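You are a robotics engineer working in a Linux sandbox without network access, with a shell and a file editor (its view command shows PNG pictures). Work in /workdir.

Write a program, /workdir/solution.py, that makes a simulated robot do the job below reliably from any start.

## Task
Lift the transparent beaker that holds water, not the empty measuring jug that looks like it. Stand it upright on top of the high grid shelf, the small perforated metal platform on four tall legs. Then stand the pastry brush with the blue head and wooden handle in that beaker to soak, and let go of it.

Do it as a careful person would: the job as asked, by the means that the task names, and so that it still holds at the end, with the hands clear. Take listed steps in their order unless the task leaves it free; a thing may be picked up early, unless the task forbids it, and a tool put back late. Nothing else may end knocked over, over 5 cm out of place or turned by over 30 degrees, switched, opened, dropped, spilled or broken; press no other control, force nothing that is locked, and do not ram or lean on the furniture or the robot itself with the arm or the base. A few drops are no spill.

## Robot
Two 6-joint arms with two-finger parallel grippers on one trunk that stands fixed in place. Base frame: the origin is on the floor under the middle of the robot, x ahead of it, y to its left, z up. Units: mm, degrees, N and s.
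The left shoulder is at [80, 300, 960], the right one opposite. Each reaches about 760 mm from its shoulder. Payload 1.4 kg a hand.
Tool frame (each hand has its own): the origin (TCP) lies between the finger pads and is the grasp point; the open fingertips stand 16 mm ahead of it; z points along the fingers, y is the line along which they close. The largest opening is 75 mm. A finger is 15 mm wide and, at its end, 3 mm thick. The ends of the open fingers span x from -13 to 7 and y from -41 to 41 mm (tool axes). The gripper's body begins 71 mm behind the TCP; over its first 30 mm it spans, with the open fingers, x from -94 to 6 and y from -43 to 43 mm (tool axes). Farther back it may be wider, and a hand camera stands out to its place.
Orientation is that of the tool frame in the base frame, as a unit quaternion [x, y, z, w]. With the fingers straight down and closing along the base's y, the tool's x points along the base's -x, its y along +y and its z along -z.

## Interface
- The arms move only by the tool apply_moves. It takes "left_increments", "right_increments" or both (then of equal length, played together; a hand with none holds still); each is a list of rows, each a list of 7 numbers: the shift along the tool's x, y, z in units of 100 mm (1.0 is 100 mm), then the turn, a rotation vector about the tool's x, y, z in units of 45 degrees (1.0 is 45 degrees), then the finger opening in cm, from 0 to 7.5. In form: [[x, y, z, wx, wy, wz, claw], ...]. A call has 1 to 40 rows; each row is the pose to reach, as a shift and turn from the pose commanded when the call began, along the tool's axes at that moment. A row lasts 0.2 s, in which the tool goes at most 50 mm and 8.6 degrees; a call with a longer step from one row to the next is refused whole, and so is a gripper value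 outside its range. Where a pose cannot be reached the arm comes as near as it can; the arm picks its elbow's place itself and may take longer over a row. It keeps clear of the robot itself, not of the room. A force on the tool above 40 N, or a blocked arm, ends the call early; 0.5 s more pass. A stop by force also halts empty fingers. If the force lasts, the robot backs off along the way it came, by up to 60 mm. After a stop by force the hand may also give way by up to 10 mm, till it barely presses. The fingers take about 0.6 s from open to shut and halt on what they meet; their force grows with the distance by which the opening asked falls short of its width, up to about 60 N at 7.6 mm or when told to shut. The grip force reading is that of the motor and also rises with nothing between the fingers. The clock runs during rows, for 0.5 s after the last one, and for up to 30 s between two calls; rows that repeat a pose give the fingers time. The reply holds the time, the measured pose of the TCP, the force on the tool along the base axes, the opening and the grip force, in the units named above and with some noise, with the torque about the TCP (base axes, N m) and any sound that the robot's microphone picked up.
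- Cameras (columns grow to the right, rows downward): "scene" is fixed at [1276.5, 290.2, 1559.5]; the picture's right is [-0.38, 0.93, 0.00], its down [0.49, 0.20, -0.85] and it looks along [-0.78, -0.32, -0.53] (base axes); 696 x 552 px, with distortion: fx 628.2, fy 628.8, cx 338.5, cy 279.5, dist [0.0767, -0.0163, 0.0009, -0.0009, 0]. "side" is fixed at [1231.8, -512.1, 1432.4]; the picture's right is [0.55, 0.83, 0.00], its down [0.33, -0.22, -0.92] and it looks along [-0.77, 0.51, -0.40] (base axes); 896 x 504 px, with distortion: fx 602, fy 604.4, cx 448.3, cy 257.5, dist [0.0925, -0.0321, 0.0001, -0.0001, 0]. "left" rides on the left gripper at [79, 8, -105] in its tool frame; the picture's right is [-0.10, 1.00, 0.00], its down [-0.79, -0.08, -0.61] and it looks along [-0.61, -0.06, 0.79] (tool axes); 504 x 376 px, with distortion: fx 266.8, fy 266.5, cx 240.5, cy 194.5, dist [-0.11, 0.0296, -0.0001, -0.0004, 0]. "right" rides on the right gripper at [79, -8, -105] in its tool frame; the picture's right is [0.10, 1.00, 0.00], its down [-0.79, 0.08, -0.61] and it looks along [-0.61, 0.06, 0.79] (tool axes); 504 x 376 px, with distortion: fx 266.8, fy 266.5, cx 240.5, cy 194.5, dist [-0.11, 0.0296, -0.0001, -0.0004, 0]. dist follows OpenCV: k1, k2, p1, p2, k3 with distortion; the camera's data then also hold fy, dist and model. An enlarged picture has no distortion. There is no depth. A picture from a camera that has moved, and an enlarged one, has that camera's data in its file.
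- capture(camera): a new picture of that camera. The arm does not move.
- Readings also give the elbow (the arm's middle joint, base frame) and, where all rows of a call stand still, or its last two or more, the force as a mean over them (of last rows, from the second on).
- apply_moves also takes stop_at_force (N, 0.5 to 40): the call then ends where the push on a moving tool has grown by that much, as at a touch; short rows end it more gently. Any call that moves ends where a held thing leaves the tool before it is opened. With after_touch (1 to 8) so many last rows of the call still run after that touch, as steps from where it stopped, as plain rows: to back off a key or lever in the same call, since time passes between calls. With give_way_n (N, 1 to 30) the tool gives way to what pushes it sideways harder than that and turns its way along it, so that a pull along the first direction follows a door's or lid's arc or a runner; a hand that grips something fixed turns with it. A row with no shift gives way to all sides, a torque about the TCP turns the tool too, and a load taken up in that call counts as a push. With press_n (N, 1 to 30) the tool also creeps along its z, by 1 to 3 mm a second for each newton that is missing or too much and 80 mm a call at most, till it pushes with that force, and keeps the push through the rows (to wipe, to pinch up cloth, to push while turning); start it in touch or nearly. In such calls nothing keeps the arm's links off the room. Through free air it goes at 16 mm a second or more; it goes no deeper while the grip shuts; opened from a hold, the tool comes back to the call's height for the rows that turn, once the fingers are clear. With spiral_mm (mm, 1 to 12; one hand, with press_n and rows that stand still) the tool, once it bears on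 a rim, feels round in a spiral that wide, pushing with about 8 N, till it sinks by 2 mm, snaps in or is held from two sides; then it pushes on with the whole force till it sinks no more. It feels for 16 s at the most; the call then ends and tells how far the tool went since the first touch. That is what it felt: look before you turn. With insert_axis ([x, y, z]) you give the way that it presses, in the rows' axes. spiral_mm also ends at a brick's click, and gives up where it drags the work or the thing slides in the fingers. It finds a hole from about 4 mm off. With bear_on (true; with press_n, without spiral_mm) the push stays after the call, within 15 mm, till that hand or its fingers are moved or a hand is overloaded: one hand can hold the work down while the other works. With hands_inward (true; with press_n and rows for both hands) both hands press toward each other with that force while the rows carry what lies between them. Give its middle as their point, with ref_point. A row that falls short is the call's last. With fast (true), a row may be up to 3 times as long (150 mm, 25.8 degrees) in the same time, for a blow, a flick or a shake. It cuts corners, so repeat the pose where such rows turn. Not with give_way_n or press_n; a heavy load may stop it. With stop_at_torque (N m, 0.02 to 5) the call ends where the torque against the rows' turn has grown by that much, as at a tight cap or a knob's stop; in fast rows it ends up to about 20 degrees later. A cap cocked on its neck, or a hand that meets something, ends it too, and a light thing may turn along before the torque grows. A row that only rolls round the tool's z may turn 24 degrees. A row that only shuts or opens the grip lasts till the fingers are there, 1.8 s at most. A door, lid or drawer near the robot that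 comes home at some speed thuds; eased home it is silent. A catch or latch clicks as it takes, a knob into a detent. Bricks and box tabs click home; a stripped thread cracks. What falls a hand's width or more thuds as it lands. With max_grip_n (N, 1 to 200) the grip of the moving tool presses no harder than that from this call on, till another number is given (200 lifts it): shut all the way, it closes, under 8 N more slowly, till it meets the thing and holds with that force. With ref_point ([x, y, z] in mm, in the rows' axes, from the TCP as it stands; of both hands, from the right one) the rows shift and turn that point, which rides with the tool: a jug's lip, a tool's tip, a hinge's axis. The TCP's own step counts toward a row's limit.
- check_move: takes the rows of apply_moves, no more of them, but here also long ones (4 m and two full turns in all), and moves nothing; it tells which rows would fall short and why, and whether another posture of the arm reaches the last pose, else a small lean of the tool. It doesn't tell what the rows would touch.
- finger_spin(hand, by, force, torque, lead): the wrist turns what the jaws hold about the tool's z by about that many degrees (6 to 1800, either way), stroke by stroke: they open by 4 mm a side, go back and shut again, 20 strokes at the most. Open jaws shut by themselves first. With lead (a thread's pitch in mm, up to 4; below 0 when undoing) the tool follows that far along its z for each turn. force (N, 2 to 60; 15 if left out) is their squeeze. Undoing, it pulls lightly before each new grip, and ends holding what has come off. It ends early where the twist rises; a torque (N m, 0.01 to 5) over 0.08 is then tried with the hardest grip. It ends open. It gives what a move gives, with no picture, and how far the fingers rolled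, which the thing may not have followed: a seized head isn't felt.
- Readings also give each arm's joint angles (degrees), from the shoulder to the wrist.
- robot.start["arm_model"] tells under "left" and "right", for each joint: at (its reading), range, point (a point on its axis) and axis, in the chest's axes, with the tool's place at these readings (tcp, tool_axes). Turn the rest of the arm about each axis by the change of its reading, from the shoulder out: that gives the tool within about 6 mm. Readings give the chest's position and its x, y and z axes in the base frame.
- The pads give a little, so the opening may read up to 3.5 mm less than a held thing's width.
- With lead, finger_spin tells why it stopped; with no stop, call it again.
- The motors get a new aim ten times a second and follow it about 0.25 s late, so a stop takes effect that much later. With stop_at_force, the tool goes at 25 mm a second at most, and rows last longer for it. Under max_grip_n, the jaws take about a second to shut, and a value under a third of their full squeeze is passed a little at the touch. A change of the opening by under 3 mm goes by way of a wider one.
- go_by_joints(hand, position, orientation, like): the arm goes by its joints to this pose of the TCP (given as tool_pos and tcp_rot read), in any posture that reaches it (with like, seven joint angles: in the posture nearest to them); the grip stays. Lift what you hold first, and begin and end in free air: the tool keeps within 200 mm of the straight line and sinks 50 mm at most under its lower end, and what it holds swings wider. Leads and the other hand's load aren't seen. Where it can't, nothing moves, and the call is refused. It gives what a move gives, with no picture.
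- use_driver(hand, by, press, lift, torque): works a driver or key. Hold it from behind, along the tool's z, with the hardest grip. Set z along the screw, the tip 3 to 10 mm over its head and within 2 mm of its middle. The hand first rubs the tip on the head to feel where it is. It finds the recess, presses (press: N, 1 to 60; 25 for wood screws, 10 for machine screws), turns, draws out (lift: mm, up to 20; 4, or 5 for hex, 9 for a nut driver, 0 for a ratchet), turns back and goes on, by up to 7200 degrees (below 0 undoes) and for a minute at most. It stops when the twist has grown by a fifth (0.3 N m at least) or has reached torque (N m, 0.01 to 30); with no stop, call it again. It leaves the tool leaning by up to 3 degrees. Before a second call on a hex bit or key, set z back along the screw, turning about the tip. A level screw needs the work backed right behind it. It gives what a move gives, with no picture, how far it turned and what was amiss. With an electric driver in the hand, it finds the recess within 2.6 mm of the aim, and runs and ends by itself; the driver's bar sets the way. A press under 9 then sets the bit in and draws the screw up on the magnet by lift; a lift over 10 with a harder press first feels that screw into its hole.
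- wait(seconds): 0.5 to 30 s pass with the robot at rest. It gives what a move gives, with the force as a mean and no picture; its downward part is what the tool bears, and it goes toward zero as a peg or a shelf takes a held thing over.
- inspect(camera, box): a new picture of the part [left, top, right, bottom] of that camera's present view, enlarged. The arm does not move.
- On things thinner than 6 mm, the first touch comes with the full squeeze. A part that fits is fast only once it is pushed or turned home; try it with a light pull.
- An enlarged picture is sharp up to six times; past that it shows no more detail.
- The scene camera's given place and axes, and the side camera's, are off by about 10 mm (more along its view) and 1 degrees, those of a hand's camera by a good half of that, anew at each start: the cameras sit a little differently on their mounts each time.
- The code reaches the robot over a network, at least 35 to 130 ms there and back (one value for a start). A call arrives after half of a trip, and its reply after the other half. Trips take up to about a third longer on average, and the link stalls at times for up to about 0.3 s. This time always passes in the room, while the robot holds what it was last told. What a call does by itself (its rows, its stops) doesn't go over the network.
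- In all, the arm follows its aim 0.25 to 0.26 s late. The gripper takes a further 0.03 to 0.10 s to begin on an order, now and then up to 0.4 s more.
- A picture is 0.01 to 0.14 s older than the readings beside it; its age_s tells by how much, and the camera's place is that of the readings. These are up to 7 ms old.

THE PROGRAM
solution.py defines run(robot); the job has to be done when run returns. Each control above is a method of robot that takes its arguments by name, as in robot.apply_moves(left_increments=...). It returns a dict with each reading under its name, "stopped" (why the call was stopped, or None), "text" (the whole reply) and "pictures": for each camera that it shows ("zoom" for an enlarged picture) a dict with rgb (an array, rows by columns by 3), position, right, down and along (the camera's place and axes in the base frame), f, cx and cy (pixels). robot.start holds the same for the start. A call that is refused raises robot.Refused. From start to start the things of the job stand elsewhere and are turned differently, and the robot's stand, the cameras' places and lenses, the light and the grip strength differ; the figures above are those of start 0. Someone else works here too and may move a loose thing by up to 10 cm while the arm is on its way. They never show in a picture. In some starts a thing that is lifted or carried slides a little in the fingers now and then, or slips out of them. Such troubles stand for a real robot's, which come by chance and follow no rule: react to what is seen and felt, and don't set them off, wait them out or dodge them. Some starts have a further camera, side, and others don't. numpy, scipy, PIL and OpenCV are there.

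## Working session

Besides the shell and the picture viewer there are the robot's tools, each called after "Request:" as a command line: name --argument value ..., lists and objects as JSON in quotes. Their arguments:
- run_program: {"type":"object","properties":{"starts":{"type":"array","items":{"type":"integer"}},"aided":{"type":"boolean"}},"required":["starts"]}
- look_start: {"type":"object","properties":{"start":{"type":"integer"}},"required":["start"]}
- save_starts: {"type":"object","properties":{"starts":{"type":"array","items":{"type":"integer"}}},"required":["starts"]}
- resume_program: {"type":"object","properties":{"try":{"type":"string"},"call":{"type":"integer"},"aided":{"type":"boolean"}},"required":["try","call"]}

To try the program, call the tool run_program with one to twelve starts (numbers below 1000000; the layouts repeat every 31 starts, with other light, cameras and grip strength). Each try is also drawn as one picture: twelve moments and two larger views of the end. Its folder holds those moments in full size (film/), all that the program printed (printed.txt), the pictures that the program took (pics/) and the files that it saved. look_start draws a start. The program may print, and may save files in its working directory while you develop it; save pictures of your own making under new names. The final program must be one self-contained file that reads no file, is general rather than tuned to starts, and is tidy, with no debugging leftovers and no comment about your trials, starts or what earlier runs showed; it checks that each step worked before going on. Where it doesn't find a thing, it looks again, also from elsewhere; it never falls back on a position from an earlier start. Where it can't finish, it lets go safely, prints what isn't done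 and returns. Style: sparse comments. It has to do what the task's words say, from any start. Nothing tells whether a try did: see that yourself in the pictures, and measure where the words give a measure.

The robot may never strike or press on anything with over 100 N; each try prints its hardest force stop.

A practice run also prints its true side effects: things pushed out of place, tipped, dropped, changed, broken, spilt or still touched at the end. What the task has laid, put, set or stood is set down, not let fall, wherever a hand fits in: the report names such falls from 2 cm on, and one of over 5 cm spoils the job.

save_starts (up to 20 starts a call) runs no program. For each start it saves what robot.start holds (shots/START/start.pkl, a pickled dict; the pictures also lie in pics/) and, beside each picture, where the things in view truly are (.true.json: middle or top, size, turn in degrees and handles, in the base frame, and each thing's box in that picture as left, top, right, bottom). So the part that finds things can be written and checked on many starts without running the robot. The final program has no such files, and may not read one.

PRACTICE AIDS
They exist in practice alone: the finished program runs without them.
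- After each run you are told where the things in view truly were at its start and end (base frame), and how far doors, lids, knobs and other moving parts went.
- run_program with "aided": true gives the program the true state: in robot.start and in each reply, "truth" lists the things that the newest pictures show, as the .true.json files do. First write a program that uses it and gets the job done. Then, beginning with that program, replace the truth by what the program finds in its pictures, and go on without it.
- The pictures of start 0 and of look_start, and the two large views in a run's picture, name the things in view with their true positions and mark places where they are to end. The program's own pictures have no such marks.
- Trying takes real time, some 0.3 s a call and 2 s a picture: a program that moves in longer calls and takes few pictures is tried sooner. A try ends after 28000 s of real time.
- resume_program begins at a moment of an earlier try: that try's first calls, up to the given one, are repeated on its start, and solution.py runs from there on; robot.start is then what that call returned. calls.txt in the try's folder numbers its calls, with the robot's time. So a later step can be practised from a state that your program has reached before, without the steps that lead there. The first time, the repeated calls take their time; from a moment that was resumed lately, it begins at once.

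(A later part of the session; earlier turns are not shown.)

View /workdir/tmp/m.png

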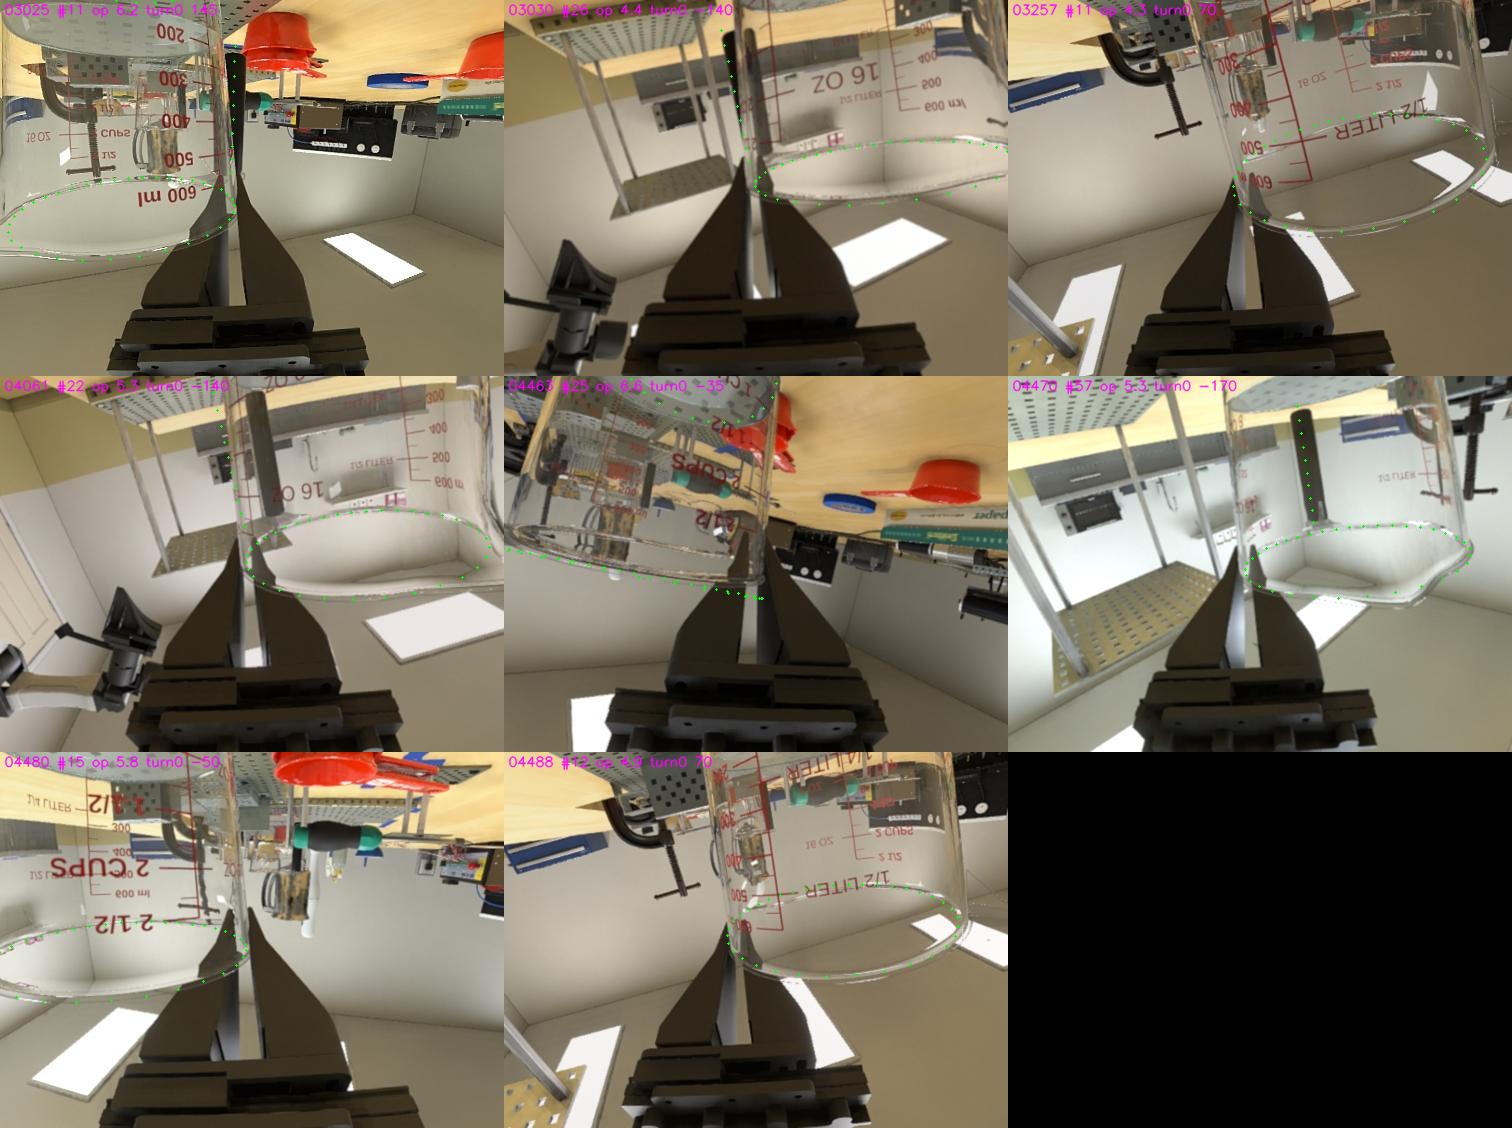

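```bash
cd /workdir && wc -l src/*.py && cat src/a_kin.py src/b_vis.py src/c_body.py
```

```text
  170 src/a_kin.py
  190 src/b_vis.py
  128 src/c_body.py
  165 src/d_arm.py
  222 src/f_scene.py
  199 src/g_match.py
   72 src/h_survey.py
  320 src/k_beaker.py
   53 src/kin.py
  169 src/m_brush.py
   29 src/mv0.py
  228 src/n_soak.py
  135 src/vis0.py
   28 src/x_run.py
 2108 total
"""Stands the beaker of water on the high grid shelf, then stands the pastry brush in it."""
from contextlib import contextmanager
from types import SimpleNamespace

import cv2
import numpy as np
from scipy import ndimage
from scipy.optimize import least_squares
from scipy.spatial import cKDTree
from scipy.spatial.distance import cdist
from scipy.spatial.transform import Rotation

UP = np.array([0., 0., 1.])
HANDS = ('left', 'right')


class Trouble(Exception):
    """A step did not work."""


@contextmanager
def reported():
    """Prints the trouble of a step, and goes on after it."""
    try:
        yield
    except Trouble as trouble:
        print(trouble)


# ---------------------------------------------------------------- geometry

def length(v):
    return np.linalg.norm(v, axis=-1)


def unit(v):
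    return np.asarray(v, float) / np.maximum(length(v), 1e-9)[..., None]


def dot(a, b):
    return (a * b).sum(-1)


def apply(R, v):
    return (R @ np.asarray(v, float)[..., None])[..., 0]


def inverse(R):
    return np.swapaxes(R, -1, -2)


def rotv(v):
    v = np.asarray(v, float)
    return Rotation.from_rotvec(v.reshape(-1, 3)).as_matrix().reshape(v.shape + (3,))


def logm(R):
    return Rotation.from_matrix(R.reshape(-1, 3, 3)).as_rotvec().reshape(R.shape[:-1])


def spin(axis, deg):
    return rotv(np.asarray(axis, float) * np.radians(deg)[..., None])


def angle(a, b):
    return np.degrees(np.arccos(np.clip(dot(unit(a), unit(b)), -1, 1)))


def heading(deg):
    a = np.radians(deg)
    return np.stack([np.cos(a), np.sin(a), 0 * a], -1)


def bearing(v):
    return np.degrees(np.arctan2(v[..., 1], v[..., 0]))


def wrap(value, period=360.):
    return (value + period / 2) % period - period / 2


def combos(*values):
    return [v.ravel().astype(float) for v in np.meshgrid(*values, indexing='ij')]


def rows(table, indices, **more):
    """Picks single entries out of a table of equally long columns."""
    return [SimpleNamespace(**{name: column[k] for name, column in vars(table).items()}, **more) for k in indices]


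def tool_rot(yaw, pitch, roll=0.):
    """Fingers point to heading yaw, pitch degrees below level; roll 0 has the camera underneath."""
    yaw, pitch, roll = np.broadcast_arrays(*[np.asarray(v, float) for v in (yaw, pitch, roll)])
    p, r = np.radians(pitch)[..., None], np.radians(roll)[..., None]
    z, y = heading(yaw) * np.cos(p) - UP * np.sin(p), heading(yaw + 90)
    x = np.cross(y, z) * np.cos(r) + y * np.sin(r)
    return np.stack([x, np.cross(z, x), z], -1)


# ---------------------------------------------------------------- the arms' build

BASE = {'left': np.array([60., 300., 960.]), 'right': np.array([60., -300., 960.])}
UPPER, FORE, BEND, WRIST = 264., 252.2, 13.77, 74.
REACH_OUT = np.array([44., 0., 166.7])
Q_LOW = np.array([-100., -60., 26., -83., -82., -106.])
Q_HIGH = np.array([100., 110., 150., 83., 82., 106.])
LINK_KG = np.array([1.47, .98, .47, .4, .7])


def ik(hand, p, R, straightest=18.):
    """Joint angles for a tool pose; if it lies too far, for the nearest one with the elbow at that angle."""
    w = p - R @ REACH_OUT - BASE[hand]
    a = bearing(w)
    e, n, z = heading(a), heading(a + 90), R[..., 2]
    s = (np.arctan2(dot(z, e), z[..., 2]) + np.pi / 2) % (2 * np.pi) - np.pi / 2
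    x0 = np.cross(n, e * np.sin(s)[..., None] + UP * np.cos(s)[..., None])
    q5 = np.arcsin(np.clip(dot(z, n), -1, 1))
    q6 = np.arctan2(dot(np.cross(x0, R[..., 0]), z), dot(x0, R[..., 0]))
    r, h = dot(w, e) - 20 - WRIST * np.sin(s), w[..., 2] - WRIST * np.cos(s)
    bend = np.arccos(np.clip((r * r + h * h - UPPER ** 2 - FORE ** 2) / (2 * UPPER * FORE), -1, 1))
    bend = np.maximum(bend, np.radians(straightest - BEND))
    q2 = np.arctan2(r, h) - np.arctan2(FORE * np.sin(bend), UPPER + FORE * np.cos(bend))
    q3 = bend + np.radians(BEND)
    return np.degrees(np.stack([np.radians(a), q2, q3, s - q2 - q3, q5, q6], -1))


def chain(hand, q):
    q = np.asarray(q, float)
    e, n, t = heading(q[..., 0]), heading(q[..., 0] + 90), np.radians(q)[..., None]

    def way(a):
        return e * np.sin(a) + UP * np.cos(a)

    shoulder = BASE[hand] + 20 * e
    elbow = shoulder + UPPER * way(t[..., 1, :])
    knuckle = elbow + FORE * way(t[..., 1, :] + t[..., 2, :] - np.radians(BEND))
    d = way(t[..., 1, :] + t[..., 2, :] + t[..., 3, :])
    z, x0 = d * np.cos(t[..., 4, :]) + n * np.sin(t[..., 4, :]), np.cross(n, d)
    x = x0 * np.cos(t[..., 5, :]) + np.cross(z, x0) * np.sin(t[..., 5, :])
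    R = np.stack([x, np.cross(z, x), z], -1)
    wrist = knuckle + WRIST * d
    return dict(shoulder=shoulder, elbow=elbow, knuckle=knuckle, wrist=wrist, n=n, x0=x0, R=R,
                p=wrist + R @ REACH_OUT)


def fk(hand, q):
    c = chain(hand, q)
    return c['p'], c['R']


def slack(q):
    """Degrees left to the nearest joint limit."""
    return np.minimum(q - Q_LOW, Q_HIGH - q).min(-1)


def torques(hand, q, kg=0., at=(0., 0., 0.), links=LINK_KG):
    """What the arm's weight and a load at a point of the tool frame put on the joints, in N m."""
    c = chain(hand, q)
    R, wrist = c['R'], c['wrist']
    weights = [(c['shoulder'] + c['elbow']) / 2, (c['elbow'] + c['knuckle']) / 2,
               (c['knuckle'] + wrist) / 2 - 20 * c['x0'], wrist + 10 * R[..., 2], wrist + R @ [3., 0., 80.],
               c['p'] + R @ np.asarray(at, float)]
    masses = np.r_[links, kg]
    joints = [(c['shoulder'], c['n']), (c['elbow'], c['n']), (c['knuckle'], c['n']), (wrist, -c['x0']),
              (wrist, R[..., 2])]
    out = [0 * wrist[..., 0]]
    for j, (origin, axis) in enumerate(joints):
        lever = sum(m * (w - origin) for m, w in zip(masses[j:], weights[j:]))
        out.append(.00981 * (lever[..., 0] * axis[..., 1] - lever[..., 1] * axis[..., 0]))
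    return np.stack(out, -1)

# ---------------------------------------------------------------- pictures

PITCH, SHELF_HOLES, SHELF_HALF = 12.7, 12, 76.
SHELF_RISE, PLATE_THICK = 168., 13.


class View:
    """A picture with its camera: R holds right, down and along as columns."""

    def __init__(self, pic):
        self.rgb = np.ascontiguousarray(pic['rgb'])
        self.p = np.array(pic['position'], float)
        u, _, vt = np.linalg.svd(np.column_stack([pic['right'], pic['down'], pic['along']]))
        self.R = u @ vt
        self.f = np.array([pic['f'], pic.get('fy', pic['f'])], float)
        self.c = np.array([pic['cx'], pic['cy']], float)
        self.dist = np.array(pic.get('dist', np.zeros(5)), float)
        self.size = np.array(self.rgb.shape[1::-1])
        self.gray = cv2.cvtColor(self.rgb, cv2.COLOR_RGB2GRAY).astype(np.float32)

    def pixel(self, d):
        z = np.maximum(d[..., 2], 1e-3)
        x, y = np.clip(d[..., 0] / z, -3, 3), np.clip(d[..., 1] / z, -3, 3)
        k1, k2, p1, p2, _ = self.dist
        r = np.minimum(x * x + y * y, 2.)
        g = 1 + k1 * r + k2 * r * r
        return np.stack([x * g + 2 * p1 * x * y + p2 * (r + 2 * x * x),
                         y * g + p1 * (r + 2 * y * y) + 2 * p2 * x * y], -1) * self.f + self.c

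    def project(self, P):
        return self.pixel((np.asarray(P, float) - self.p) @ self.R)

    def normal(self, uv):
        n = (np.asarray(uv, float).reshape(-1, 1, 2) - self.c) / self.f
        return cv2.undistortPointsIter(n, np.eye(3), self.dist, None, None, (3, 20, 1e-6)).reshape(-1, 2)

    def rays(self, uv):
        n = self.normal(uv)
        return unit(np.c_[n, np.ones(len(n))] @ self.R.T)

    def on_level(self, uv, z):
        d = self.rays(uv)
        return self.p + d * ((z - self.p[2]) / np.minimum(d[:, 2:], -1e-3))

    def holds(self, uv, margin=0):
        return ((uv >= margin) & (uv <= self.size - 1 - margin)).all(-1)


def sample(img, uv):
    flat = np.ascontiguousarray(uv.reshape(-1, 2), np.float32)
    flat = np.resize(flat, (-(-len(flat) // 4096), 4096, 2))
    out = cv2.remap(img, flat, None, cv2.INTER_LINEAR, borderMode=cv2.BORDER_REPLICATE)
    return out.reshape((-1,) + img.shape[2:])[:uv.size // 2].reshape(uv.shape[:-1] + img.shape[2:])


def peak(profile, offsets):
    """Place and height of each row's maximum, between the samples."""
    k = np.clip(profile.argmax(1), 1, len(offsets) - 2)
    a, b, c = (profile[np.arange(len(k)), k + i] for i in (-1, 0, 1))
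    shift = np.clip((a - c) / np.minimum(2 * (a - 2 * b + c), -1e-9), -1, 1)
    return offsets[k] + shift * (offsets[1] - offsets[0]), b


def find_holes(view, size, dark):
    img = cv2.GaussianBlur(cv2.resize(view.rgb, None, fx=2, fy=2, interpolation=cv2.INTER_CUBIC), (0, 0), 1)
    if dark:
        img = cv2.cvtColor(img, cv2.COLOR_RGB2GRAY)
        kernel = cv2.getStructuringElement(cv2.MORPH_ELLIPSE, (size, size))
        ground = cv2.morphologyEx(img, cv2.MORPH_CLOSE, kernel).astype(np.float32)
        d = (ground - img) / (ground + 10) / 2
    else:
        ground = cv2.medianBlur(img, size).astype(np.float32)
        d = length(img - ground) / (length(ground) + 20)
    top = cv2.dilate(d, np.ones((size // 2 | 1, size // 2 | 1)))
    _, _, st, mid = cv2.connectedComponentsWithStats(((d > .06) & (d > .5 * top)).astype(np.uint8))
    ok = (st[:, 4] >= size * size / 60) & (st[:, 4] < size * size) & (st[:, 4] > .3 * st[:, 2] * st[:, 3])
    return (mid[ok] + .5) / 2 - .5


class Grid:
    """A level patch of perforation: its axes and one point of it in the camera's frame."""

    def __init__(self, view, cells, seen, flat):
        A = np.linalg.lstsq(np.c_[cells, np.ones(len(cells))], flat, rcond=None)[0]
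        quarter = np.round(np.arctan2(A[0, 1] - A[1, 0], A[0, 0] + A[1, 1]) / (np.pi / 2))
        cells = np.round(cells @ spin(UP, 90 * quarter)[:2, :2].T).astype(int)
        cells -= cells.min(0)
        n = SHELF_HOLES
        count = np.zeros(cells.max(0) + 2 * n + 1)
        count[tuple((cells + n).T)] = 1
        count = ndimage.uniform_filter(count, n, mode='constant') * n * n
        second, best = np.sort(count.ravel())[-2:]
        self.whole = best > 100 and best - second > 3.5 and best > .88 * len(cells)
        if self.whole:
            cells = cells - (np.array(np.unravel_index(count.argmax(), count.shape)) - n - .5)
            keep = np.abs(cells).max(1) < n / 2
            cells, seen, flat = cells[keep], seen[keep], flat[keep]
        else:
            cells = cells - np.round(cells.mean(0))
        self.points = X = np.c_[cells * PITCH, np.zeros(len(cells))]
        height = PITCH / np.sqrt(abs(np.linalg.det(A[:2])))

        def misfit(v):
            d = (X + v[3:]) @ (rotv(v[:3]) @ view.R)
            return ((d[:, :2] / d[:, 2:] - seen) * view.f).ravel()

        fit = least_squares(misfit, np.r_[0, 0, 0, (flat * height - X[:, :2]).mean(0), -height],
                            loss='cauchy', f_scale=.3, x_scale=[.01] * 3 + [3] * 3)
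        self.axes = (rotv(fit.x[:3]) @ view.R).T
        self.spot = self.axes @ fit.x[3:]
        self.rms = np.sqrt(np.mean(fit.fun ** 2))
        self.doubt = np.degrees(np.sqrt(np.diag(np.linalg.pinv(fit.jac.T @ fit.jac))[:3])) * self.rms


def find_grids(view, size=17, dark=True, least=45):
    uv = find_holes(view, size, dark)
    if len(uv) >= least:
        uv = uv[view.rays(uv)[:, 2] < -.12]
    if len(uv) < least:
        return []
    d, seen = view.rays(uv), view.normal(uv)
    flat = d[:, :2] / -d[:, 2:]
    tree, used, grids = cKDTree(flat), np.zeros(len(uv), bool), []
    seed = np.array([(i, j) for i in (-1, 0, 1) for j in (-1, 0, 1)], float)
    near = tree.query(flat, 7)[1]
    for i in np.argsort(d[:, 2]):
        if used[i]:
            continue
        steps = flat[near[i, 1:]] - flat[i]
        a, across = steps[0], steps[0, ::-1] * [-1, 1]
        b = steps[np.argmin(length(steps - across))]
        miss, members = tree.query(flat[i] + seed @ np.array([a, b]))
        if length(b - across) > .6 * length(a) or miss.max() > .22 * length(a) or used[members].any():
            continue
        cells = seed
        for _ in range(14):
            H = cv2.findHomography(seen[members], cells)[0]
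            if H is None:
                break
            exact = cv2.perspectiveTransform(seen[None], H)[0]
            whole = np.round(exact)
            fits = (length(exact - whole) < .14) & ~used
            fits[fits] = cKDTree(cells).query(whole[fits], p=np.inf)[0] <= 2
            grew = fits.sum() > len(members)
            if fits.sum() >= 9:
                cells, members = whole[fits], np.flatnonzero(fits)
            if not grew:
                break
        inner = cKDTree(cells).query_ball_point(cells, 1.5, return_length=True) >= 4
        cells, members = cells[inner], members[inner]
        if len(members) >= least:
            used[members] = True
            grids.append(Grid(view, cells, seen[members], flat[members]))
    return grids


# Outline of the fully open left gripper in its tool frame; the right one is its mirror image.
FINGER_OUT = np.array([[6, 41.3, 10], [6, 42.7, 2], [6, 44.2, -6], [6, 46.2, -14], [6, 49.5, -22],
                       [6, 52.9, -30], [6, 56.3, -38]])
FINGER_IN = np.array([[-10, 38.3, 13], [-16, 38.7, 8], [-22, 38.9, 2], [-28, 39.4, -4], [-34, 39.9, -10],
                      [-42, 40.5, -19]])


def fit_mount(view, hand):
    """How far a hand's camera, placed in the tool frame, sits off, from where it sees the open fingers."""
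    def both(one, slide):
        return np.r_[one, one * [1, -1, 1], slide] * [1, 1 if hand == 'left' else -1, 1]

    P = both(np.r_[FINGER_OUT, FINGER_IN, [[6, 39.5, 15.6]]], [[6, y, -63.8] for y in (24, 18, 12)])
    out = both(np.r_[[[0, 1, 0]] * 7, [[0, -1, 0]] * 6, [[.79, 0, .61]]], [[0, 0, 1]] * 3)
    along = unit(both(np.r_[np.gradient(FINGER_OUT, axis=0), np.gradient(FINGER_IN, axis=0), [[0, 1, 0]]],
                      [[0, 1, 0]] * 3))
    warm = np.sqrt(np.maximum(view.rgb.astype(np.float32) @ np.float32([.6, .6, -.7]), 1))
    uv = view.project(P)
    n = unit(view.project(P + .1 * along) - uv)[:, ::-1] * [1, -1]
    n *= np.sign(dot(n, view.project(P + .1 * out) - uv))[:, None]
    shifts = np.mgrid[-13:13.1:1, -13:13.1:1, -27:27.1:2].reshape(3, -1).T @ view.R.T
    uv, soft = view.project(P - shifts[:, None]), cv2.GaussianBlur(warm, (0, 0), 1.2)
    x = shifts[np.tanh((sample(soft, uv + 2 * n) - sample(soft, uv - 2 * n)) / 1.5).sum(1).argmax()]
    soft = cv2.GaussianBlur(warm, (0, 0), .8)
    for reach in (5, 4, 3):
        t, uv = np.arange(-reach, reach + .1, .5), view.project(P - x)
        line = uv[:, None] + n[:, None] * t[:, None]
        d, height = peak(sample(soft, line + .7 * n[:, None]) - sample(soft, line - .7 * n[:, None]), t)
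        fit = least_squares(lambda x: (dot(view.project(P - x) - uv, n) - d) * (height > .15), x,
                            loss='cauchy', f_scale=reach / 4)
        x = fit.x
    return x, np.mean((np.abs(fit.fun) < 1.5) & (height > .15))


# ---------------------------------------------------------------- clearances

# Balls (x, y, z, radius) in the tool frame; a finger's y counts from its pad.
FINGER_BALLS = np.array([[2, 2, 12, 4], [-9, 2, 12, 4], [1, 3, -2, 5], [-20, 3, -2, 5], [0, 6, -20, 7],
                         [-19, 6, -22, 8], [-38, 5, -21, 6], [-3, 11, -42, 11], [-30, 11, -44, 12],
                         [-58, 9, -43, 10], [-6, 15, -66, 15], [-34, 15, -66, 15], [-60, 12, -62, 12],
                         [-84, 12, -60, 12]], float)
PALM_BALLS = np.array([[-8, 30, -80, 16], [-8, -30, -80, 16], [-8, 0, -80, 16], [-80, 30, -80, 16],
                       [-80, -30, -80, 16], [-44, 32, -80, 16], [-44, -32, -80, 16], [-85, 0, -95, 21],
                       [-44, 0, -100, 32], [-44, 0, -135, 32], [-44, 0, -167, 34], [5, 3, -118, 10],
                       [30, 3, -117, 10], [55, 3, -116, 10], [87, 7, -115, 21]], float)
FINGERS = 2 * len(FINGER_BALLS)
TOOL_BALLS = FINGERS + len(PALM_BALLS)
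ARM_BALLS = TOOL_BALLS + 10


def tool_balls(hand, opening):
    finger = FINGER_BALLS + [0, opening / 2, 0, 0]
    return np.r_[finger, finger * [1, -1, 1, 1], PALM_BALLS * [1, 1 if hand == 'left' else -1, 1, 1]]


def balls(hand, q, opening, held=None):
    """Centres and radii of balls that fill the fingers, the palm, the arm and what it holds, in this order."""
    c, tool = chain(hand, q), tool_balls(hand, opening)
    rest = [(c['wrist'] - 68 * c['x0'], 42), ((c['wrist'] + c['knuckle']) / 2 - 25 * c['x0'], 40), (c['knuckle'], 47)]
    back = c['elbow'] - c['knuckle']
    hump = 55 * np.cross(c['n'], unit(back))
    rest += [(c['knuckle'] + t * (back + hump), 40) for t in (.2, .38, .56, .74)]
    rest += [(c['elbow'] + .3 * hump, 72)] + [(c['elbow'] + t * (c['shoulder'] - c['elbow']), 45) for t in (.3, .55)]
    load = np.c_[held.at(held.BALLS[:, :3]), held.BALLS[:, 3]] if held else np.zeros((0, 4))
    p, turn = c['p'][..., None, :], inverse(c['R'])
    centres = [p + tool[:, :3] @ turn, np.stack([centre for centre, _ in rest], -2), p + load[:, :3] @ turn]
    return np.concatenate(centres, -2), np.r_[tool[:, 3], [r for _, r in rest], load[:, 3]]


def from_box(P, low, high):
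    d = np.maximum(np.asarray(low) - P, P - np.asarray(high))
    return length(np.maximum(d, 0)) + np.minimum(d.max(-1), 0)


def from_post(P, foot, radius, top):
    side, above = length(P[..., :2] - foot[:2]) - radius, P[..., 2] - top
    return np.hypot(np.maximum(side, 0), np.maximum(above, 0)) + np.minimum(np.maximum(side, above), 0)


def from_rod(P, a, b, radius):
    a, way = np.asarray(a, float), np.subtract(b, a)
    return length(P - a - np.clip(dot(P - a, way) / dot(way, way), 0, 1)[..., None] * way) - radius


def ring(radius, height, turns):
    return heading(turns) * radius + UP * height


class Thing:
    """A rigid thing with its own frame."""

    def __init__(self, p, R):
        self.p, self.R = np.array(p, float), np.array(R, float)

    def at(self, local):
        return self.p + np.asarray(local, float) @ self.R.T

    def away(self, P):
        return self.distance((P - self.p) @ self.R)

    def rated(self, rate):
        return rate(self.p[None], self.R[None])[0]

    def carried(self, p, R):
        return type(self)(p + R @ self.p, R @ self.R)

    def seen_from(self, p, R):
        return type(self)((self.p - p) @ R, R.T @ self.R)


class Beaker(Thing):
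    """Origin in the middle of the foot, z up, x towards the spout."""
    HEIGHT, FOOT, RIM, HANDLE, ROD = 110., 43., 55., 86.5, 8.5
    KG, MIDDLE = .35, (-5., 0., 35.)
    MARKS = np.r_[ring(60, 110, np.arange(0, 360, 60)), [[0, 0, 0], [-90, 0, 20], [-90, 0, 110]]]
    BALLS = np.r_[np.c_[ring(33, 11, np.arange(0, 360, 30)), np.full(12, 11)],
                  np.c_[ring(43, 96, np.arange(0, 360, 30)), np.full(12, 14)],
                  [[0, 0, 55, 49], [62, 0, 101, 10], [-86.5, 0, 27, 9], [-86.5, 0, 60, 9], [-86.5, 0, 99, 11]]]

    @classmethod
    def wall(cls, height):
        return cls.FOOT + (cls.RIM - cls.FOOT) * np.clip(height / cls.HEIGHT, 0, 1)

    @classmethod
    def from_wall(cls, P):
        over = np.maximum(P[..., 2] - cls.HEIGHT + 2, 0)
        return np.hypot(length(P[..., :2]) - cls.wall(P[..., 2]), over) - 2

    @classmethod
    def from_bridge(cls, P):
        return np.minimum(from_box(P, [-98, -10.5, 104], [-55, 10.5, 109]), from_rod(P, [-55, 0, 94], [-74, 0, 104], 5))

    @classmethod
    def from_spout(cls, P):
        return from_rod(P, [44, 0, 92], [62, 0, 102], 10)

    @classmethod
    def from_handle(cls, P):
        return from_rod(P, [-cls.HANDLE, 0, 24], [-cls.HANDLE, 0, 100], cls.ROD)

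    @classmethod
    def distance(cls, P):
        return np.min([cls.from_wall(P), cls.from_bridge(P), cls.from_spout(P), cls.from_handle(P)], 0)


class Brush(Thing):
    """Origin at the bristles' tip, x along the handle, z out of the flat side."""
    LONG, HEAD, WIDE, THICK = 206., 58., 35., 11.
    KG, MIDDLE = .03, (80., 0., 0.)
    MARKS = np.array([[0, -20, 0], [0, 20, 0], [58, -20, 0], [58, 20, 0], [110, 0, 0], [160, 0, 0], [210, 0, 0]], float)
    BALLS = np.array([[x, y, 0, 6] for x in (6, 29, 52) for y in (-12, 12)]
                     + [[x, 0, 0, 7] for x in range(70, 200, 16)], float)

    @classmethod
    def width(cls, x):
        return np.interp(x, [58, 85, 120, 160, 195], [25, 20, 16, 16, 17.5])

    @classmethod
    def distance(cls, P):
        return np.minimum(from_box(P, [0, -17.5, -5.5], [cls.HEAD, 17.5, 5.5]),
                          from_box(P, [cls.HEAD, -10, -4.5], [cls.LONG, 10, 4.5]))
```

```bash
cd /workdir && cat src/d_arm.py src/f_scene.py
```

```text
# ---------------------------------------------------------------- one arm

# What the readings leave out: joint offsets, base shift, base tilt, camera shift, camera turn, joint softness.
USUAL = np.array([.15, -.3, .3, 0, 0, 0, 1.3, -1.6, -2, 0, -.9, 0, 0, 1, -.1, -.3, 0, .85, .9, .7, 1.35])
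SPREAD = np.array([.45, .5, .4, 3.3, 2, 2.8, 2.5, 3.2, 1.6, .3, .5, .8, .5, .7, .45, .3, .4, .25, .25, .25, .5])
REST = np.array([0., 26.6, 93.2, 60., 0., 0.])
SAG = np.array([0., .06, .06, .35, .35, .35])  # degrees per N m that the readings do not show
GIVE = np.array([0., .66, .66, 3.8, 3.8, 3.8])  # degrees per N m of load that they do show
DRAG = np.array([.22, .68, .38, .38, .28, .28])  # degrees by which friction holds a joint back
NO_LOAD = (0., (0., 0., 0.))


class Arm:
    """Moves one arm. Poses and angles are the true ones, unless they are called read."""

    def __init__(self, robot, hand):
        self.robot, self.hand, self.errors = robot, hand, USUAL.copy()
        self.claw, self.held, self.known, self.other = 75., None, False, None
        self.take(robot.start)
        self.forget()
        self.aim = self.read
        p, R = fk(hand, self.read)
        self.lens = View(robot.start['pictures'][hand])
        self.lens.p, self.lens.R = (self.lens.p - p) @ R, R.T @ self.lens.R
        self.lens.p = self.lens.p + fit_mount(self.lens, hand)[0]

    def take(self, reply):
        R = Rotation.from_quat(reply[self.hand + '_tcp_rot']).as_matrix()
        self.read = ik(self.hand, np.array(reply[self.hand + '_tool_pos'], float), R)
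        self.opening = reply[self.hand + '_opening']

    def load(self):
        return (self.held.KG, self.held.at(self.held.MIDDLE)) if self.held else NO_LOAD

    def stand(self, x):
        slip = fk(self.hand, REST + np.r_[0, 0, 0, x[3:6]])[0] - fk(self.hand, REST)[0]
        return BASE[self.hand] + x[6:9] - slip, rotv(np.radians([x[9], x[10], 0]))

    def bend(self, q, x, load):
        return x[:6] + SAG * torques(self.hand, q, *load) * np.r_[1, x[17:21], 1]

    def true(self, read, x, load):
        p, R = fk(self.hand, read + self.bend(read, x, load))
        origin, tilt = self.stand(x)
        return origin + (p - BASE[self.hand]) @ tilt.T, tilt @ R

    def camera(self, p, R, x):
        return p + R @ (self.lens.p + x[11:14]), R @ rotv(np.radians(x[14:17])) @ self.lens.R

    def as_read(self, p, R, **limit):
        origin, tilt = self.stand(self.errors)
        q = ik(self.hand, BASE[self.hand] + (p - origin) @ tilt, tilt.T @ R, **limit)
        return q - self.bend(q, self.errors, self.load())

    def pose(self):
        return self.true(self.read, self.errors, self.load())

    def joints(self):
        return ik(self.hand, *self.pose())

    def solve(self, p, R):
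        """Joint angles for a pose, and the degrees that they keep from the limits."""
        q = ik(self.hand, p, R)
        return q, np.minimum(slack(q), slack(self.as_read(p, R)))

    def increments(self, aims):
        (p0, R0), (p, R) = fk(self.hand, self.aim), fk(self.hand, aims)
        steps = np.c_[(p - p0) @ R0 / 100, logm(R0.T @ R) / (np.pi / 4), np.full(len(aims), self.claw / 10)]
        return {self.hand + '_increments': steps.tolist()}

    def send(self, aims, **options):
        try:
            reply = self.robot.apply_moves(**self.increments(aims), **options)
        except self.robot.Refused as refusal:
            raise Trouble(f'a move of the {self.hand} arm was refused: {refusal}') from None
        self.aim = aims[-1]
        for arm in (self, self.other):
            arm.take(reply)
            if reply['stopped']:
                arm.forget()
                arm.aim = arm.read
        if reply['stopped']:
            raise Trouble(f'the {self.hand} arm was stopped: {reply["stopped"]}')
        if 'out of reach' in reply['text']:
            self.stray()

    def forget(self):
        self.trim, self.way, self.want = np.zeros(6), np.zeros(6), self.read

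    def stray(self):
        """Gives a move up, and takes the robot's command to be what holds the arm where it is."""
        self.forget()
        self.aim = self.read + self.lead(self.read, self.way)
        raise Trouble(f'the {self.hand} arm is off its way')

    def lead(self, read, way):
        """How far ahead of a posture the motors must aim to hold it."""
        return self.trim + DRAG * way - GIVE * torques(self.hand, read, *self.load(), 0 * LINK_KG)

    def play(self, reads):
        aims, way, extra = [], self.way, self.aim - self.want - self.lead(self.want, self.way)
        for k, (last, read) in enumerate(zip([self.want, *reads], reads)):
            way = np.clip(way + np.clip((read - last) / .08, -1, 1), -1, 1)
            aims.append(read + self.lead(read, way) + extra * max(0, 1 - (k + 1) / min(6, len(reads) - 2)))
        if 'fall short' in self.robot.check_move(**self.increments(np.array(aims)))['text']:
            raise Trouble(f'the {self.hand} arm cannot reach a pose')
        self.way, self.want = way, reads[-1]
        self.send(np.array(aims))

    def follow(self, p, R, speed=1.):
        """Goes smoothly through closely spaced poses, the first of which is about the present one."""
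        read = self.as_read(p, R, straightest=Q_LOW[2])
        read += (self.want - read[0]) * np.linspace(1, 0, len(read))[:, None]
        lag = np.abs(np.diff(ik(self.hand, p, R) - read, axis=0)).max(1)
        p, R = fk(self.hand, read)
        times = np.max([np.abs(np.diff(read, axis=0)).max(1) / 20, length(np.diff(p, axis=0)) / 100, lag / 3,
                        np.degrees(length(logm(inverse(R[:-1]) @ R[1:]))) / 17], 0) / speed + 1e-4
        clock = np.r_[0, np.cumsum(times)]
        parts = int(clock[-1] / 4.7) + 1
        for k in range(parts):
            u = np.linspace(0, 1, int(7.5 * clock[-1] / parts) + 3)[1:]
            u = np.r_[u, [1] * (3 if k == parts - 1 else 0)]
            when = (k + u * u * (3 - 2 * u)) * clock[-1] / parts
            self.play(np.stack([np.interp(when, clock, joint) for joint in read.T], 1))

    def line(self, p, R, speed=.5):
        self.follow(*between(*self.pose(), p, R), speed)

    def settle(self, p, R, within=1.):
        """Takes out the error at which the soft joints come to rest."""
        goal = self.as_read(p, R, straightest=Q_LOW[2])
        if np.abs(goal - self.want).max() > 1.5:
            self.line(p, R, .2)
        for _ in range(5):
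            now, turned = self.pose()
            if length(now - p) < within and np.degrees(length(logm(turned.T @ R))) < .6 * within:
                break
            short = self.want - self.read
            self.way = np.clip(self.way + short / .15, -1, 1)
            self.trim = self.trim + .8 * short
            self.trim /= max(np.abs(self.trim).max() / 3, 1)
            self.play(np.array([goal] * 5))
        if length(self.pose()[0] - p) > 8 + 2 * within:
            raise Trouble(f'the {self.hand} hand is held back')

    def ease(self):
        """Stops pressing on what the hand has met."""
        self.forget()
        self.play(np.array([self.read] * 6))

    def lift_off(self):
        """Takes up a standing load by the elbow alone, while friction helps the shoulder to hold it."""
        self.way, self.trim = np.array([0., 1, -1, 0, 0, 0]), np.array([0, 0, -1.8, 0, 0, 0])
        self.play(np.array([self.want] * 12))

    def grip(self, opening, force=200.):
        self.claw = opening
        self.send(np.array([self.aim] * 7), max_grip_n=force)


def between(p0, R0, p1, R1, count=30):
    t = np.linspace(0, 1, count)[:, None]
    return p0 + t * (p1 - p0), R0 @ rotv(t * logm(R0.T @ R1))


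# ---------------------------------------------------------------- the room, as far as it has been seen

CLUTTER = 85.  # other things on the table stay below this height
ELBOW_ROOM = 20.  # the robot keeps its arms this much farther apart
PARKED = np.array([0., -5, 80, 70, 0, 0])


class Scene:
    def __init__(self, robot):
        self.robot, self.rng = robot, np.random.default_rng(0)
        self.arms = left, right = [Arm(robot, hand) for hand in HANDS]
        left.other, right.other = right, left
        self.views = []
        self.shelf = self.plate = self.beaker = self.brush = None
        self.been_high = False  # whether the beaker may have got onto the shelf
        self.brush_spot = np.array([560., 0., 0.])  # where the brush last lay; at first, where the search begins

    def table(self):
        return self.shelf.p[2] - SHELF_RISE - PLATE_THICK

    def look(self, arm):
        reply = self.robot.wait(seconds=1.5 if arm.read[2] < 50 else .5)
        for either in self.arms:
            either.take(reply)
        view = View(self.robot.capture(camera=arm.hand)['pictures'][arm.hand])
        view.arm, view.read, view.load, view.opening = arm, arm.read, arm.load(), arm.opening
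        view.grids = [grid for grid in find_grids(view) if grid.rms < .35]
        prepare(view, arm.hand, arm.lens)
        self.views.append(view)
        self.place_views()
        if view.grids:
            self.calibrate()
        return view

    def place_views(self):
        for view in self.views:
            arm = view.arm
            view.p, view.R = arm.camera(*arm.true(view.read, arm.errors, view.load), arm.errors)

    def calibrate(self):
        """Fits the shelf's place and both arms' errors to all the perforation seen so far."""
        seen = [(view, grid, view.p + view.R @ grid.spot) for view in self.views for grid in view.grids]
        if self.shelf is None:
            lowest = min(spot[2] for _, _, spot in seen)
            tops = [Thing(spot, spin(UP, bearing(view.R @ grid.axes[:, 0]))) for view, grid, spot in seen
                    if grid.whole and abs(spot[2] - lowest - SHELF_RISE) < 40]
            if not tops:
                return
            self.shelf = tops[0]
        marks = {arm: [] for arm in self.arms}
        for view, grid, spot in seen:
            drop = SHELF_RISE * (spot[2] < self.shelf.p[2] - SHELF_RISE / 2)
            if abs(spot[2] + drop - self.shelf.p[2]) < 70 and not view.load[0]:
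                centred = grid.whole and length((spot - self.shelf.p)[:2]) < 90
                weight = 1 / np.r_[np.hypot(.12, 3 * grid.doubt), 1, 1, 1] * [1, 1, 1, centred, centred, 1]
                marks[view.arm].append((view.read, grid.spot, grid.axes, drop * UP,
                                        weight * np.interp(view.read[2], [28, 45], [.25, 1])))
                view.arm.known |= centred
        marks = {arm: [np.array(column) for column in zip(*rows)] for arm, rows in marks.items() if rows}
        n = len(USUAL)
        start = np.r_[self.arms[0].errors, self.arms[1].errors, self.shelf.p, bearing(self.shelf.R[:, 0])]
        usual, spread = np.r_[USUAL, USUAL, start[-4:]], np.r_[SPREAD, SPREAD, 100, 100, 100, 30]

        def misfit(x):
            out = []
            for arm, (read, spots, axes, drops, weights) in marks.items():
                errors = x[n * self.arms.index(arm):][:n]
                p, R = arm.camera(*arm.true(read, errors, NO_LOAD), errors)
                axes = R @ axes
                out.append(weights * np.c_[np.degrees(axes[:, :2, 2]), wrap(bearing(axes[..., 0]) - x[-1], 90),
                                           p + apply(R, spots) + drops - x[-4:-1]])
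            return np.r_[np.concatenate(out).ravel(), (x - usual) / spread]

        x = least_squares(misfit, start, x_scale=spread, loss='soft_l1', f_scale=2.5, ftol=1e-4, max_nfev=30).x
        self.arms[0].errors, self.arms[1].errors = x[:n], x[n:2 * n]
        self.shelf = Thing(x[-4:-1], spin(UP, x[-1]))
        self.place_views()
        holes = np.concatenate([view.p + (grid.spot + grid.points @ grid.axes.T) @ view.R.T for view, grid, _ in seen])
        holes = (holes - self.shelf.p) @ self.shelf.R
        off = np.abs(holes[:, :2]).max(1)
        holes = holes[(np.abs(holes[:, 2] + SHELF_RISE) < 8) & (off > SHELF_HALF + 15) & (off < 450)]
        if len(holes):
            low, high = np.percentile(holes[:, :2], [1, 99], axis=0)
            self.plate = np.r_[low - 7, -999], np.r_[high + 7, -SHELF_RISE]

    def from_fixtures(self, P):
        if self.shelf is None:
            return from_box(P, [470, -2000, 0], [2000, 2000, 1080])
        local = (P - self.shelf.p) @ self.shelf.R
        d = np.minimum(from_box(local, [-SHELF_HALF, -SHELF_HALF, -999], [SHELF_HALF, SHELF_HALF, 0]),
                       P[..., 2] - self.table())
        return d if self.plate is None else np.minimum(d, from_box(local, *self.plate))

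    def from_things(self, P, but=None):
        """Distance to the beaker and the brush, or to where they might be while their places aren't known."""
        d, held = np.full(P.shape[:-1], np.inf), [type(arm.held) for arm in self.arms]
        for thing, kind, tall in ((self.beaker, Beaker, Beaker.HEIGHT + PLATE_THICK), (self.brush, Brush, Brush.THICK)):
            if thing is not None and thing is not but:
                d = np.minimum(d, thing.away(P))
            elif thing is None and kind not in held and self.shelf is not None:
                d = np.minimum(d, P[..., 2] - self.table() - tall)
                if kind is Beaker and self.been_high:
                    d = np.minimum(d, from_post(P, self.shelf.p, 110, self.shelf.p[2] + Beaker.HEIGHT))
        return d

    def from_arm(self, P, arm):
        centres, radii = balls(arm.hand, arm.joints(), arm.opening, arm.held)
        return (cdist(P.reshape(-1, 3), centres) - radii).min(1).reshape(P.shape[:-1])

    def gaps(self, arm, q, opening, held=None, but=None, alone=False):
        """The clearance of each ball of the arm and of what it holds."""
        P, radii = balls(arm.hand, q, opening, held)
        d = np.minimum(self.from_fixtures(P), self.from_things(P, but))
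        d[..., :TOOL_BALLS] = np.minimum(d[..., :TOOL_BALLS], P[..., :TOOL_BALLS, 0] - 170)
        return (d if alone else np.minimum(d, self.from_arm(P, arm.other) - ELBOW_ROOM)) - radii

    def route(self, start, goal, spread, gaps, margins):
        """Waypoints from start to goal that keep a margin in each of the gaps, or gain it near the ends."""
        ends = np.array([start, goal])
        at_ends = gaps(ends)

        def clear(a, b, count):
            path = a[..., None, :] + np.linspace(0, 1, count)[:, None] * (b - a)[..., None, :]
            ramps = .4 * margin * length((path[..., None, :] - ends) / spread) - 2
            return np.all([gap >= np.minimum(margin, (at_end + ramps).min(-1))
                           for gap, at_end in zip(gaps(path), at_ends)], (0, -1))

        def shortened(way):
            way = np.concatenate([np.linspace(a, b, 4)[:-1] for a, b in zip(way, way[1:])] + [way[-1:]])
            kept = [0]
            while kept[-1] < len(way) - 1:
                free = np.flatnonzero(clear(way[kept[-1]], way[kept[-1] + 1:], 36))
                kept.append(kept[-1] + 1 + free.max(initial=0))
            return way[kept]

        for margin in margins:
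            if clear(start, goal, 48):
                return ends
            trees = [[start]], [[goal]]
            for k in range(24):
                mine, theirs = trees[k % 2], trees[1 - k % 2]
                tips, far = (np.array([branch[-1] for branch in tree]) for tree in (mine, theirs))
                aims = start + self.rng.uniform(-.2, 1.2, (40, 1)) * (goal - start)
                aims += self.rng.normal(size=aims.shape) * spread * self.rng.uniform(.2, 1.3, (40, 1))
                near = cdist(aims / spread, tips / spread).argmin(1)
                steps = aims - tips[near]
                aims = tips[near] + steps / np.maximum(length(steps / spread) / self.rng.uniform(.3, 1.3, 40), 1)[:, None]
                grown = [mine[j] + [aim] for j, aim, ok in zip(near, aims, clear(tips[near], aims, 8)) if ok]
                if not grown:
                    continue
                mine += grown
                tips = np.array([branch[-1] for branch in grown])
                near = cdist(tips / spread, far / spread).argmin(1)
                ways = [np.array(grown[j] + theirs[near[j]][::-1])[::1 - 2 * (k % 2)]
                        for j in np.flatnonzero(clear(tips, far[near], 28))]
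                if ways:
                    way = min(ways, key=lambda way: length(np.diff(way, axis=0) / spread).sum())
                    return shortened(shortened(way)[::-1])[::-1]
        return None

    def travel(self, arm, goal):
        def gaps(q):
            read = arm.as_read(*fk(arm.hand, q))
            return (self.gaps(arm, q, arm.opening, arm.held).min(-1), 50 + 20 * np.minimum(slack(q), slack(read)),
                    3 * (read[..., 2] - Q_LOW[2]))

        way = self.route(arm.joints(), goal, np.array([25., 30, 30, 35, 35, 45]), gaps, (45, 25, 10))
        if way is None:
            raise Trouble(f'no free way for the {arm.hand} arm')
        arm.trim = np.zeros(6)
        for a, b in zip(way, way[1:]):
            arm.follow(*fk(arm.hand, np.linspace(a, b, 60)))
            if np.abs(arm.read - arm.want).max() > 4:
                arm.stray()

    def park(self, arm):
        if np.abs(arm.joints() - PARKED).max() > 6:
            self.travel(arm, PARKED)

    def view_from(self, arm, targets, far=(190, 340), steep=(30, 85), earlier=()):
        """Looks at the targets with shut fingers, from a place and posture unlike those of earlier views."""
        if not arm.other.held:
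            with reported():
                self.park(arm.other)
        middle = targets.mean(0)
        q = self.rng.uniform([-40, -20, 45, -70, -70, -100], [40, 70, 125, 72, 70, 100], (80000, 6))
        q[:, 0] += bearing(middle - BASE[arm.hand])
        p, R = fk(arm.hand, q)
        eye = p + R @ arm.lens.p
        span, rise = length(eye - middle), 90 - angle(eye - middle, UP)
        ok = (span > far[0]) & (span < far[1]) & (rise > steep[0]) & (rise < steep[1])
        q, p, R, eye = q[ok], p[ok], R[ok], eye[ok]
        uv = arm.lens.pixel((targets - eye[:, None]) @ (R @ arm.lens.R))
        over_fingers = 175 + 1.1 * np.abs(uv[..., 0] - 245) - uv[..., 1]
        shown = np.clip(np.minimum(np.minimum(uv, arm.lens.size - uv).min(-1), over_fingers) / 30, 0, 1).mean(1)
        ok = (shown > .6) & (arm.solve(p, R)[1] > 3)
        q, eye, shown = q[ok], eye[ok], shown[ok]
        if not len(q):
            return None
        lines = targets + (eye[:, None] - targets) * np.linspace(.15, .9, 8)[:, None, None, None]
        blocked = self.from_arm(lines, arm.other) < 8
        if self.shelf is not None:
            blocked |= self.from_fixtures(lines) < 0
        size = length(unit(targets - eye[:, None]).std(1))
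        score = 10 * (shown - blocked.any(0).mean(-1)) + 6 * size - length(q - arm.joints()) / 200
        if earlier:
            score += np.minimum(np.min([angle(eye - middle, view.p - middle) for view in earlier], 0), 50) / 30
            score += np.minimum(np.min([length(q - view.read) for view in earlier], 0), 90) / 80
        score[self.gaps(arm, q, arm.opening, arm.held).min(-1) < (28 if arm.known else 40)] = -np.inf
        if self.shelf is not None:
            P, radii = balls(arm.hand, q, arm.opening, arm.held)
            score[(P[..., 2] - radii).min(-1) < self.table() + CLUTTER] = -np.inf
        for k in np.argsort(-score)[:4]:
            if score[k] > -np.inf:
                with reported():
                    self.travel(arm, q[k])
                    if arm.claw:
                        arm.grip(0.)
                    return self.look(arm)
        return None
```

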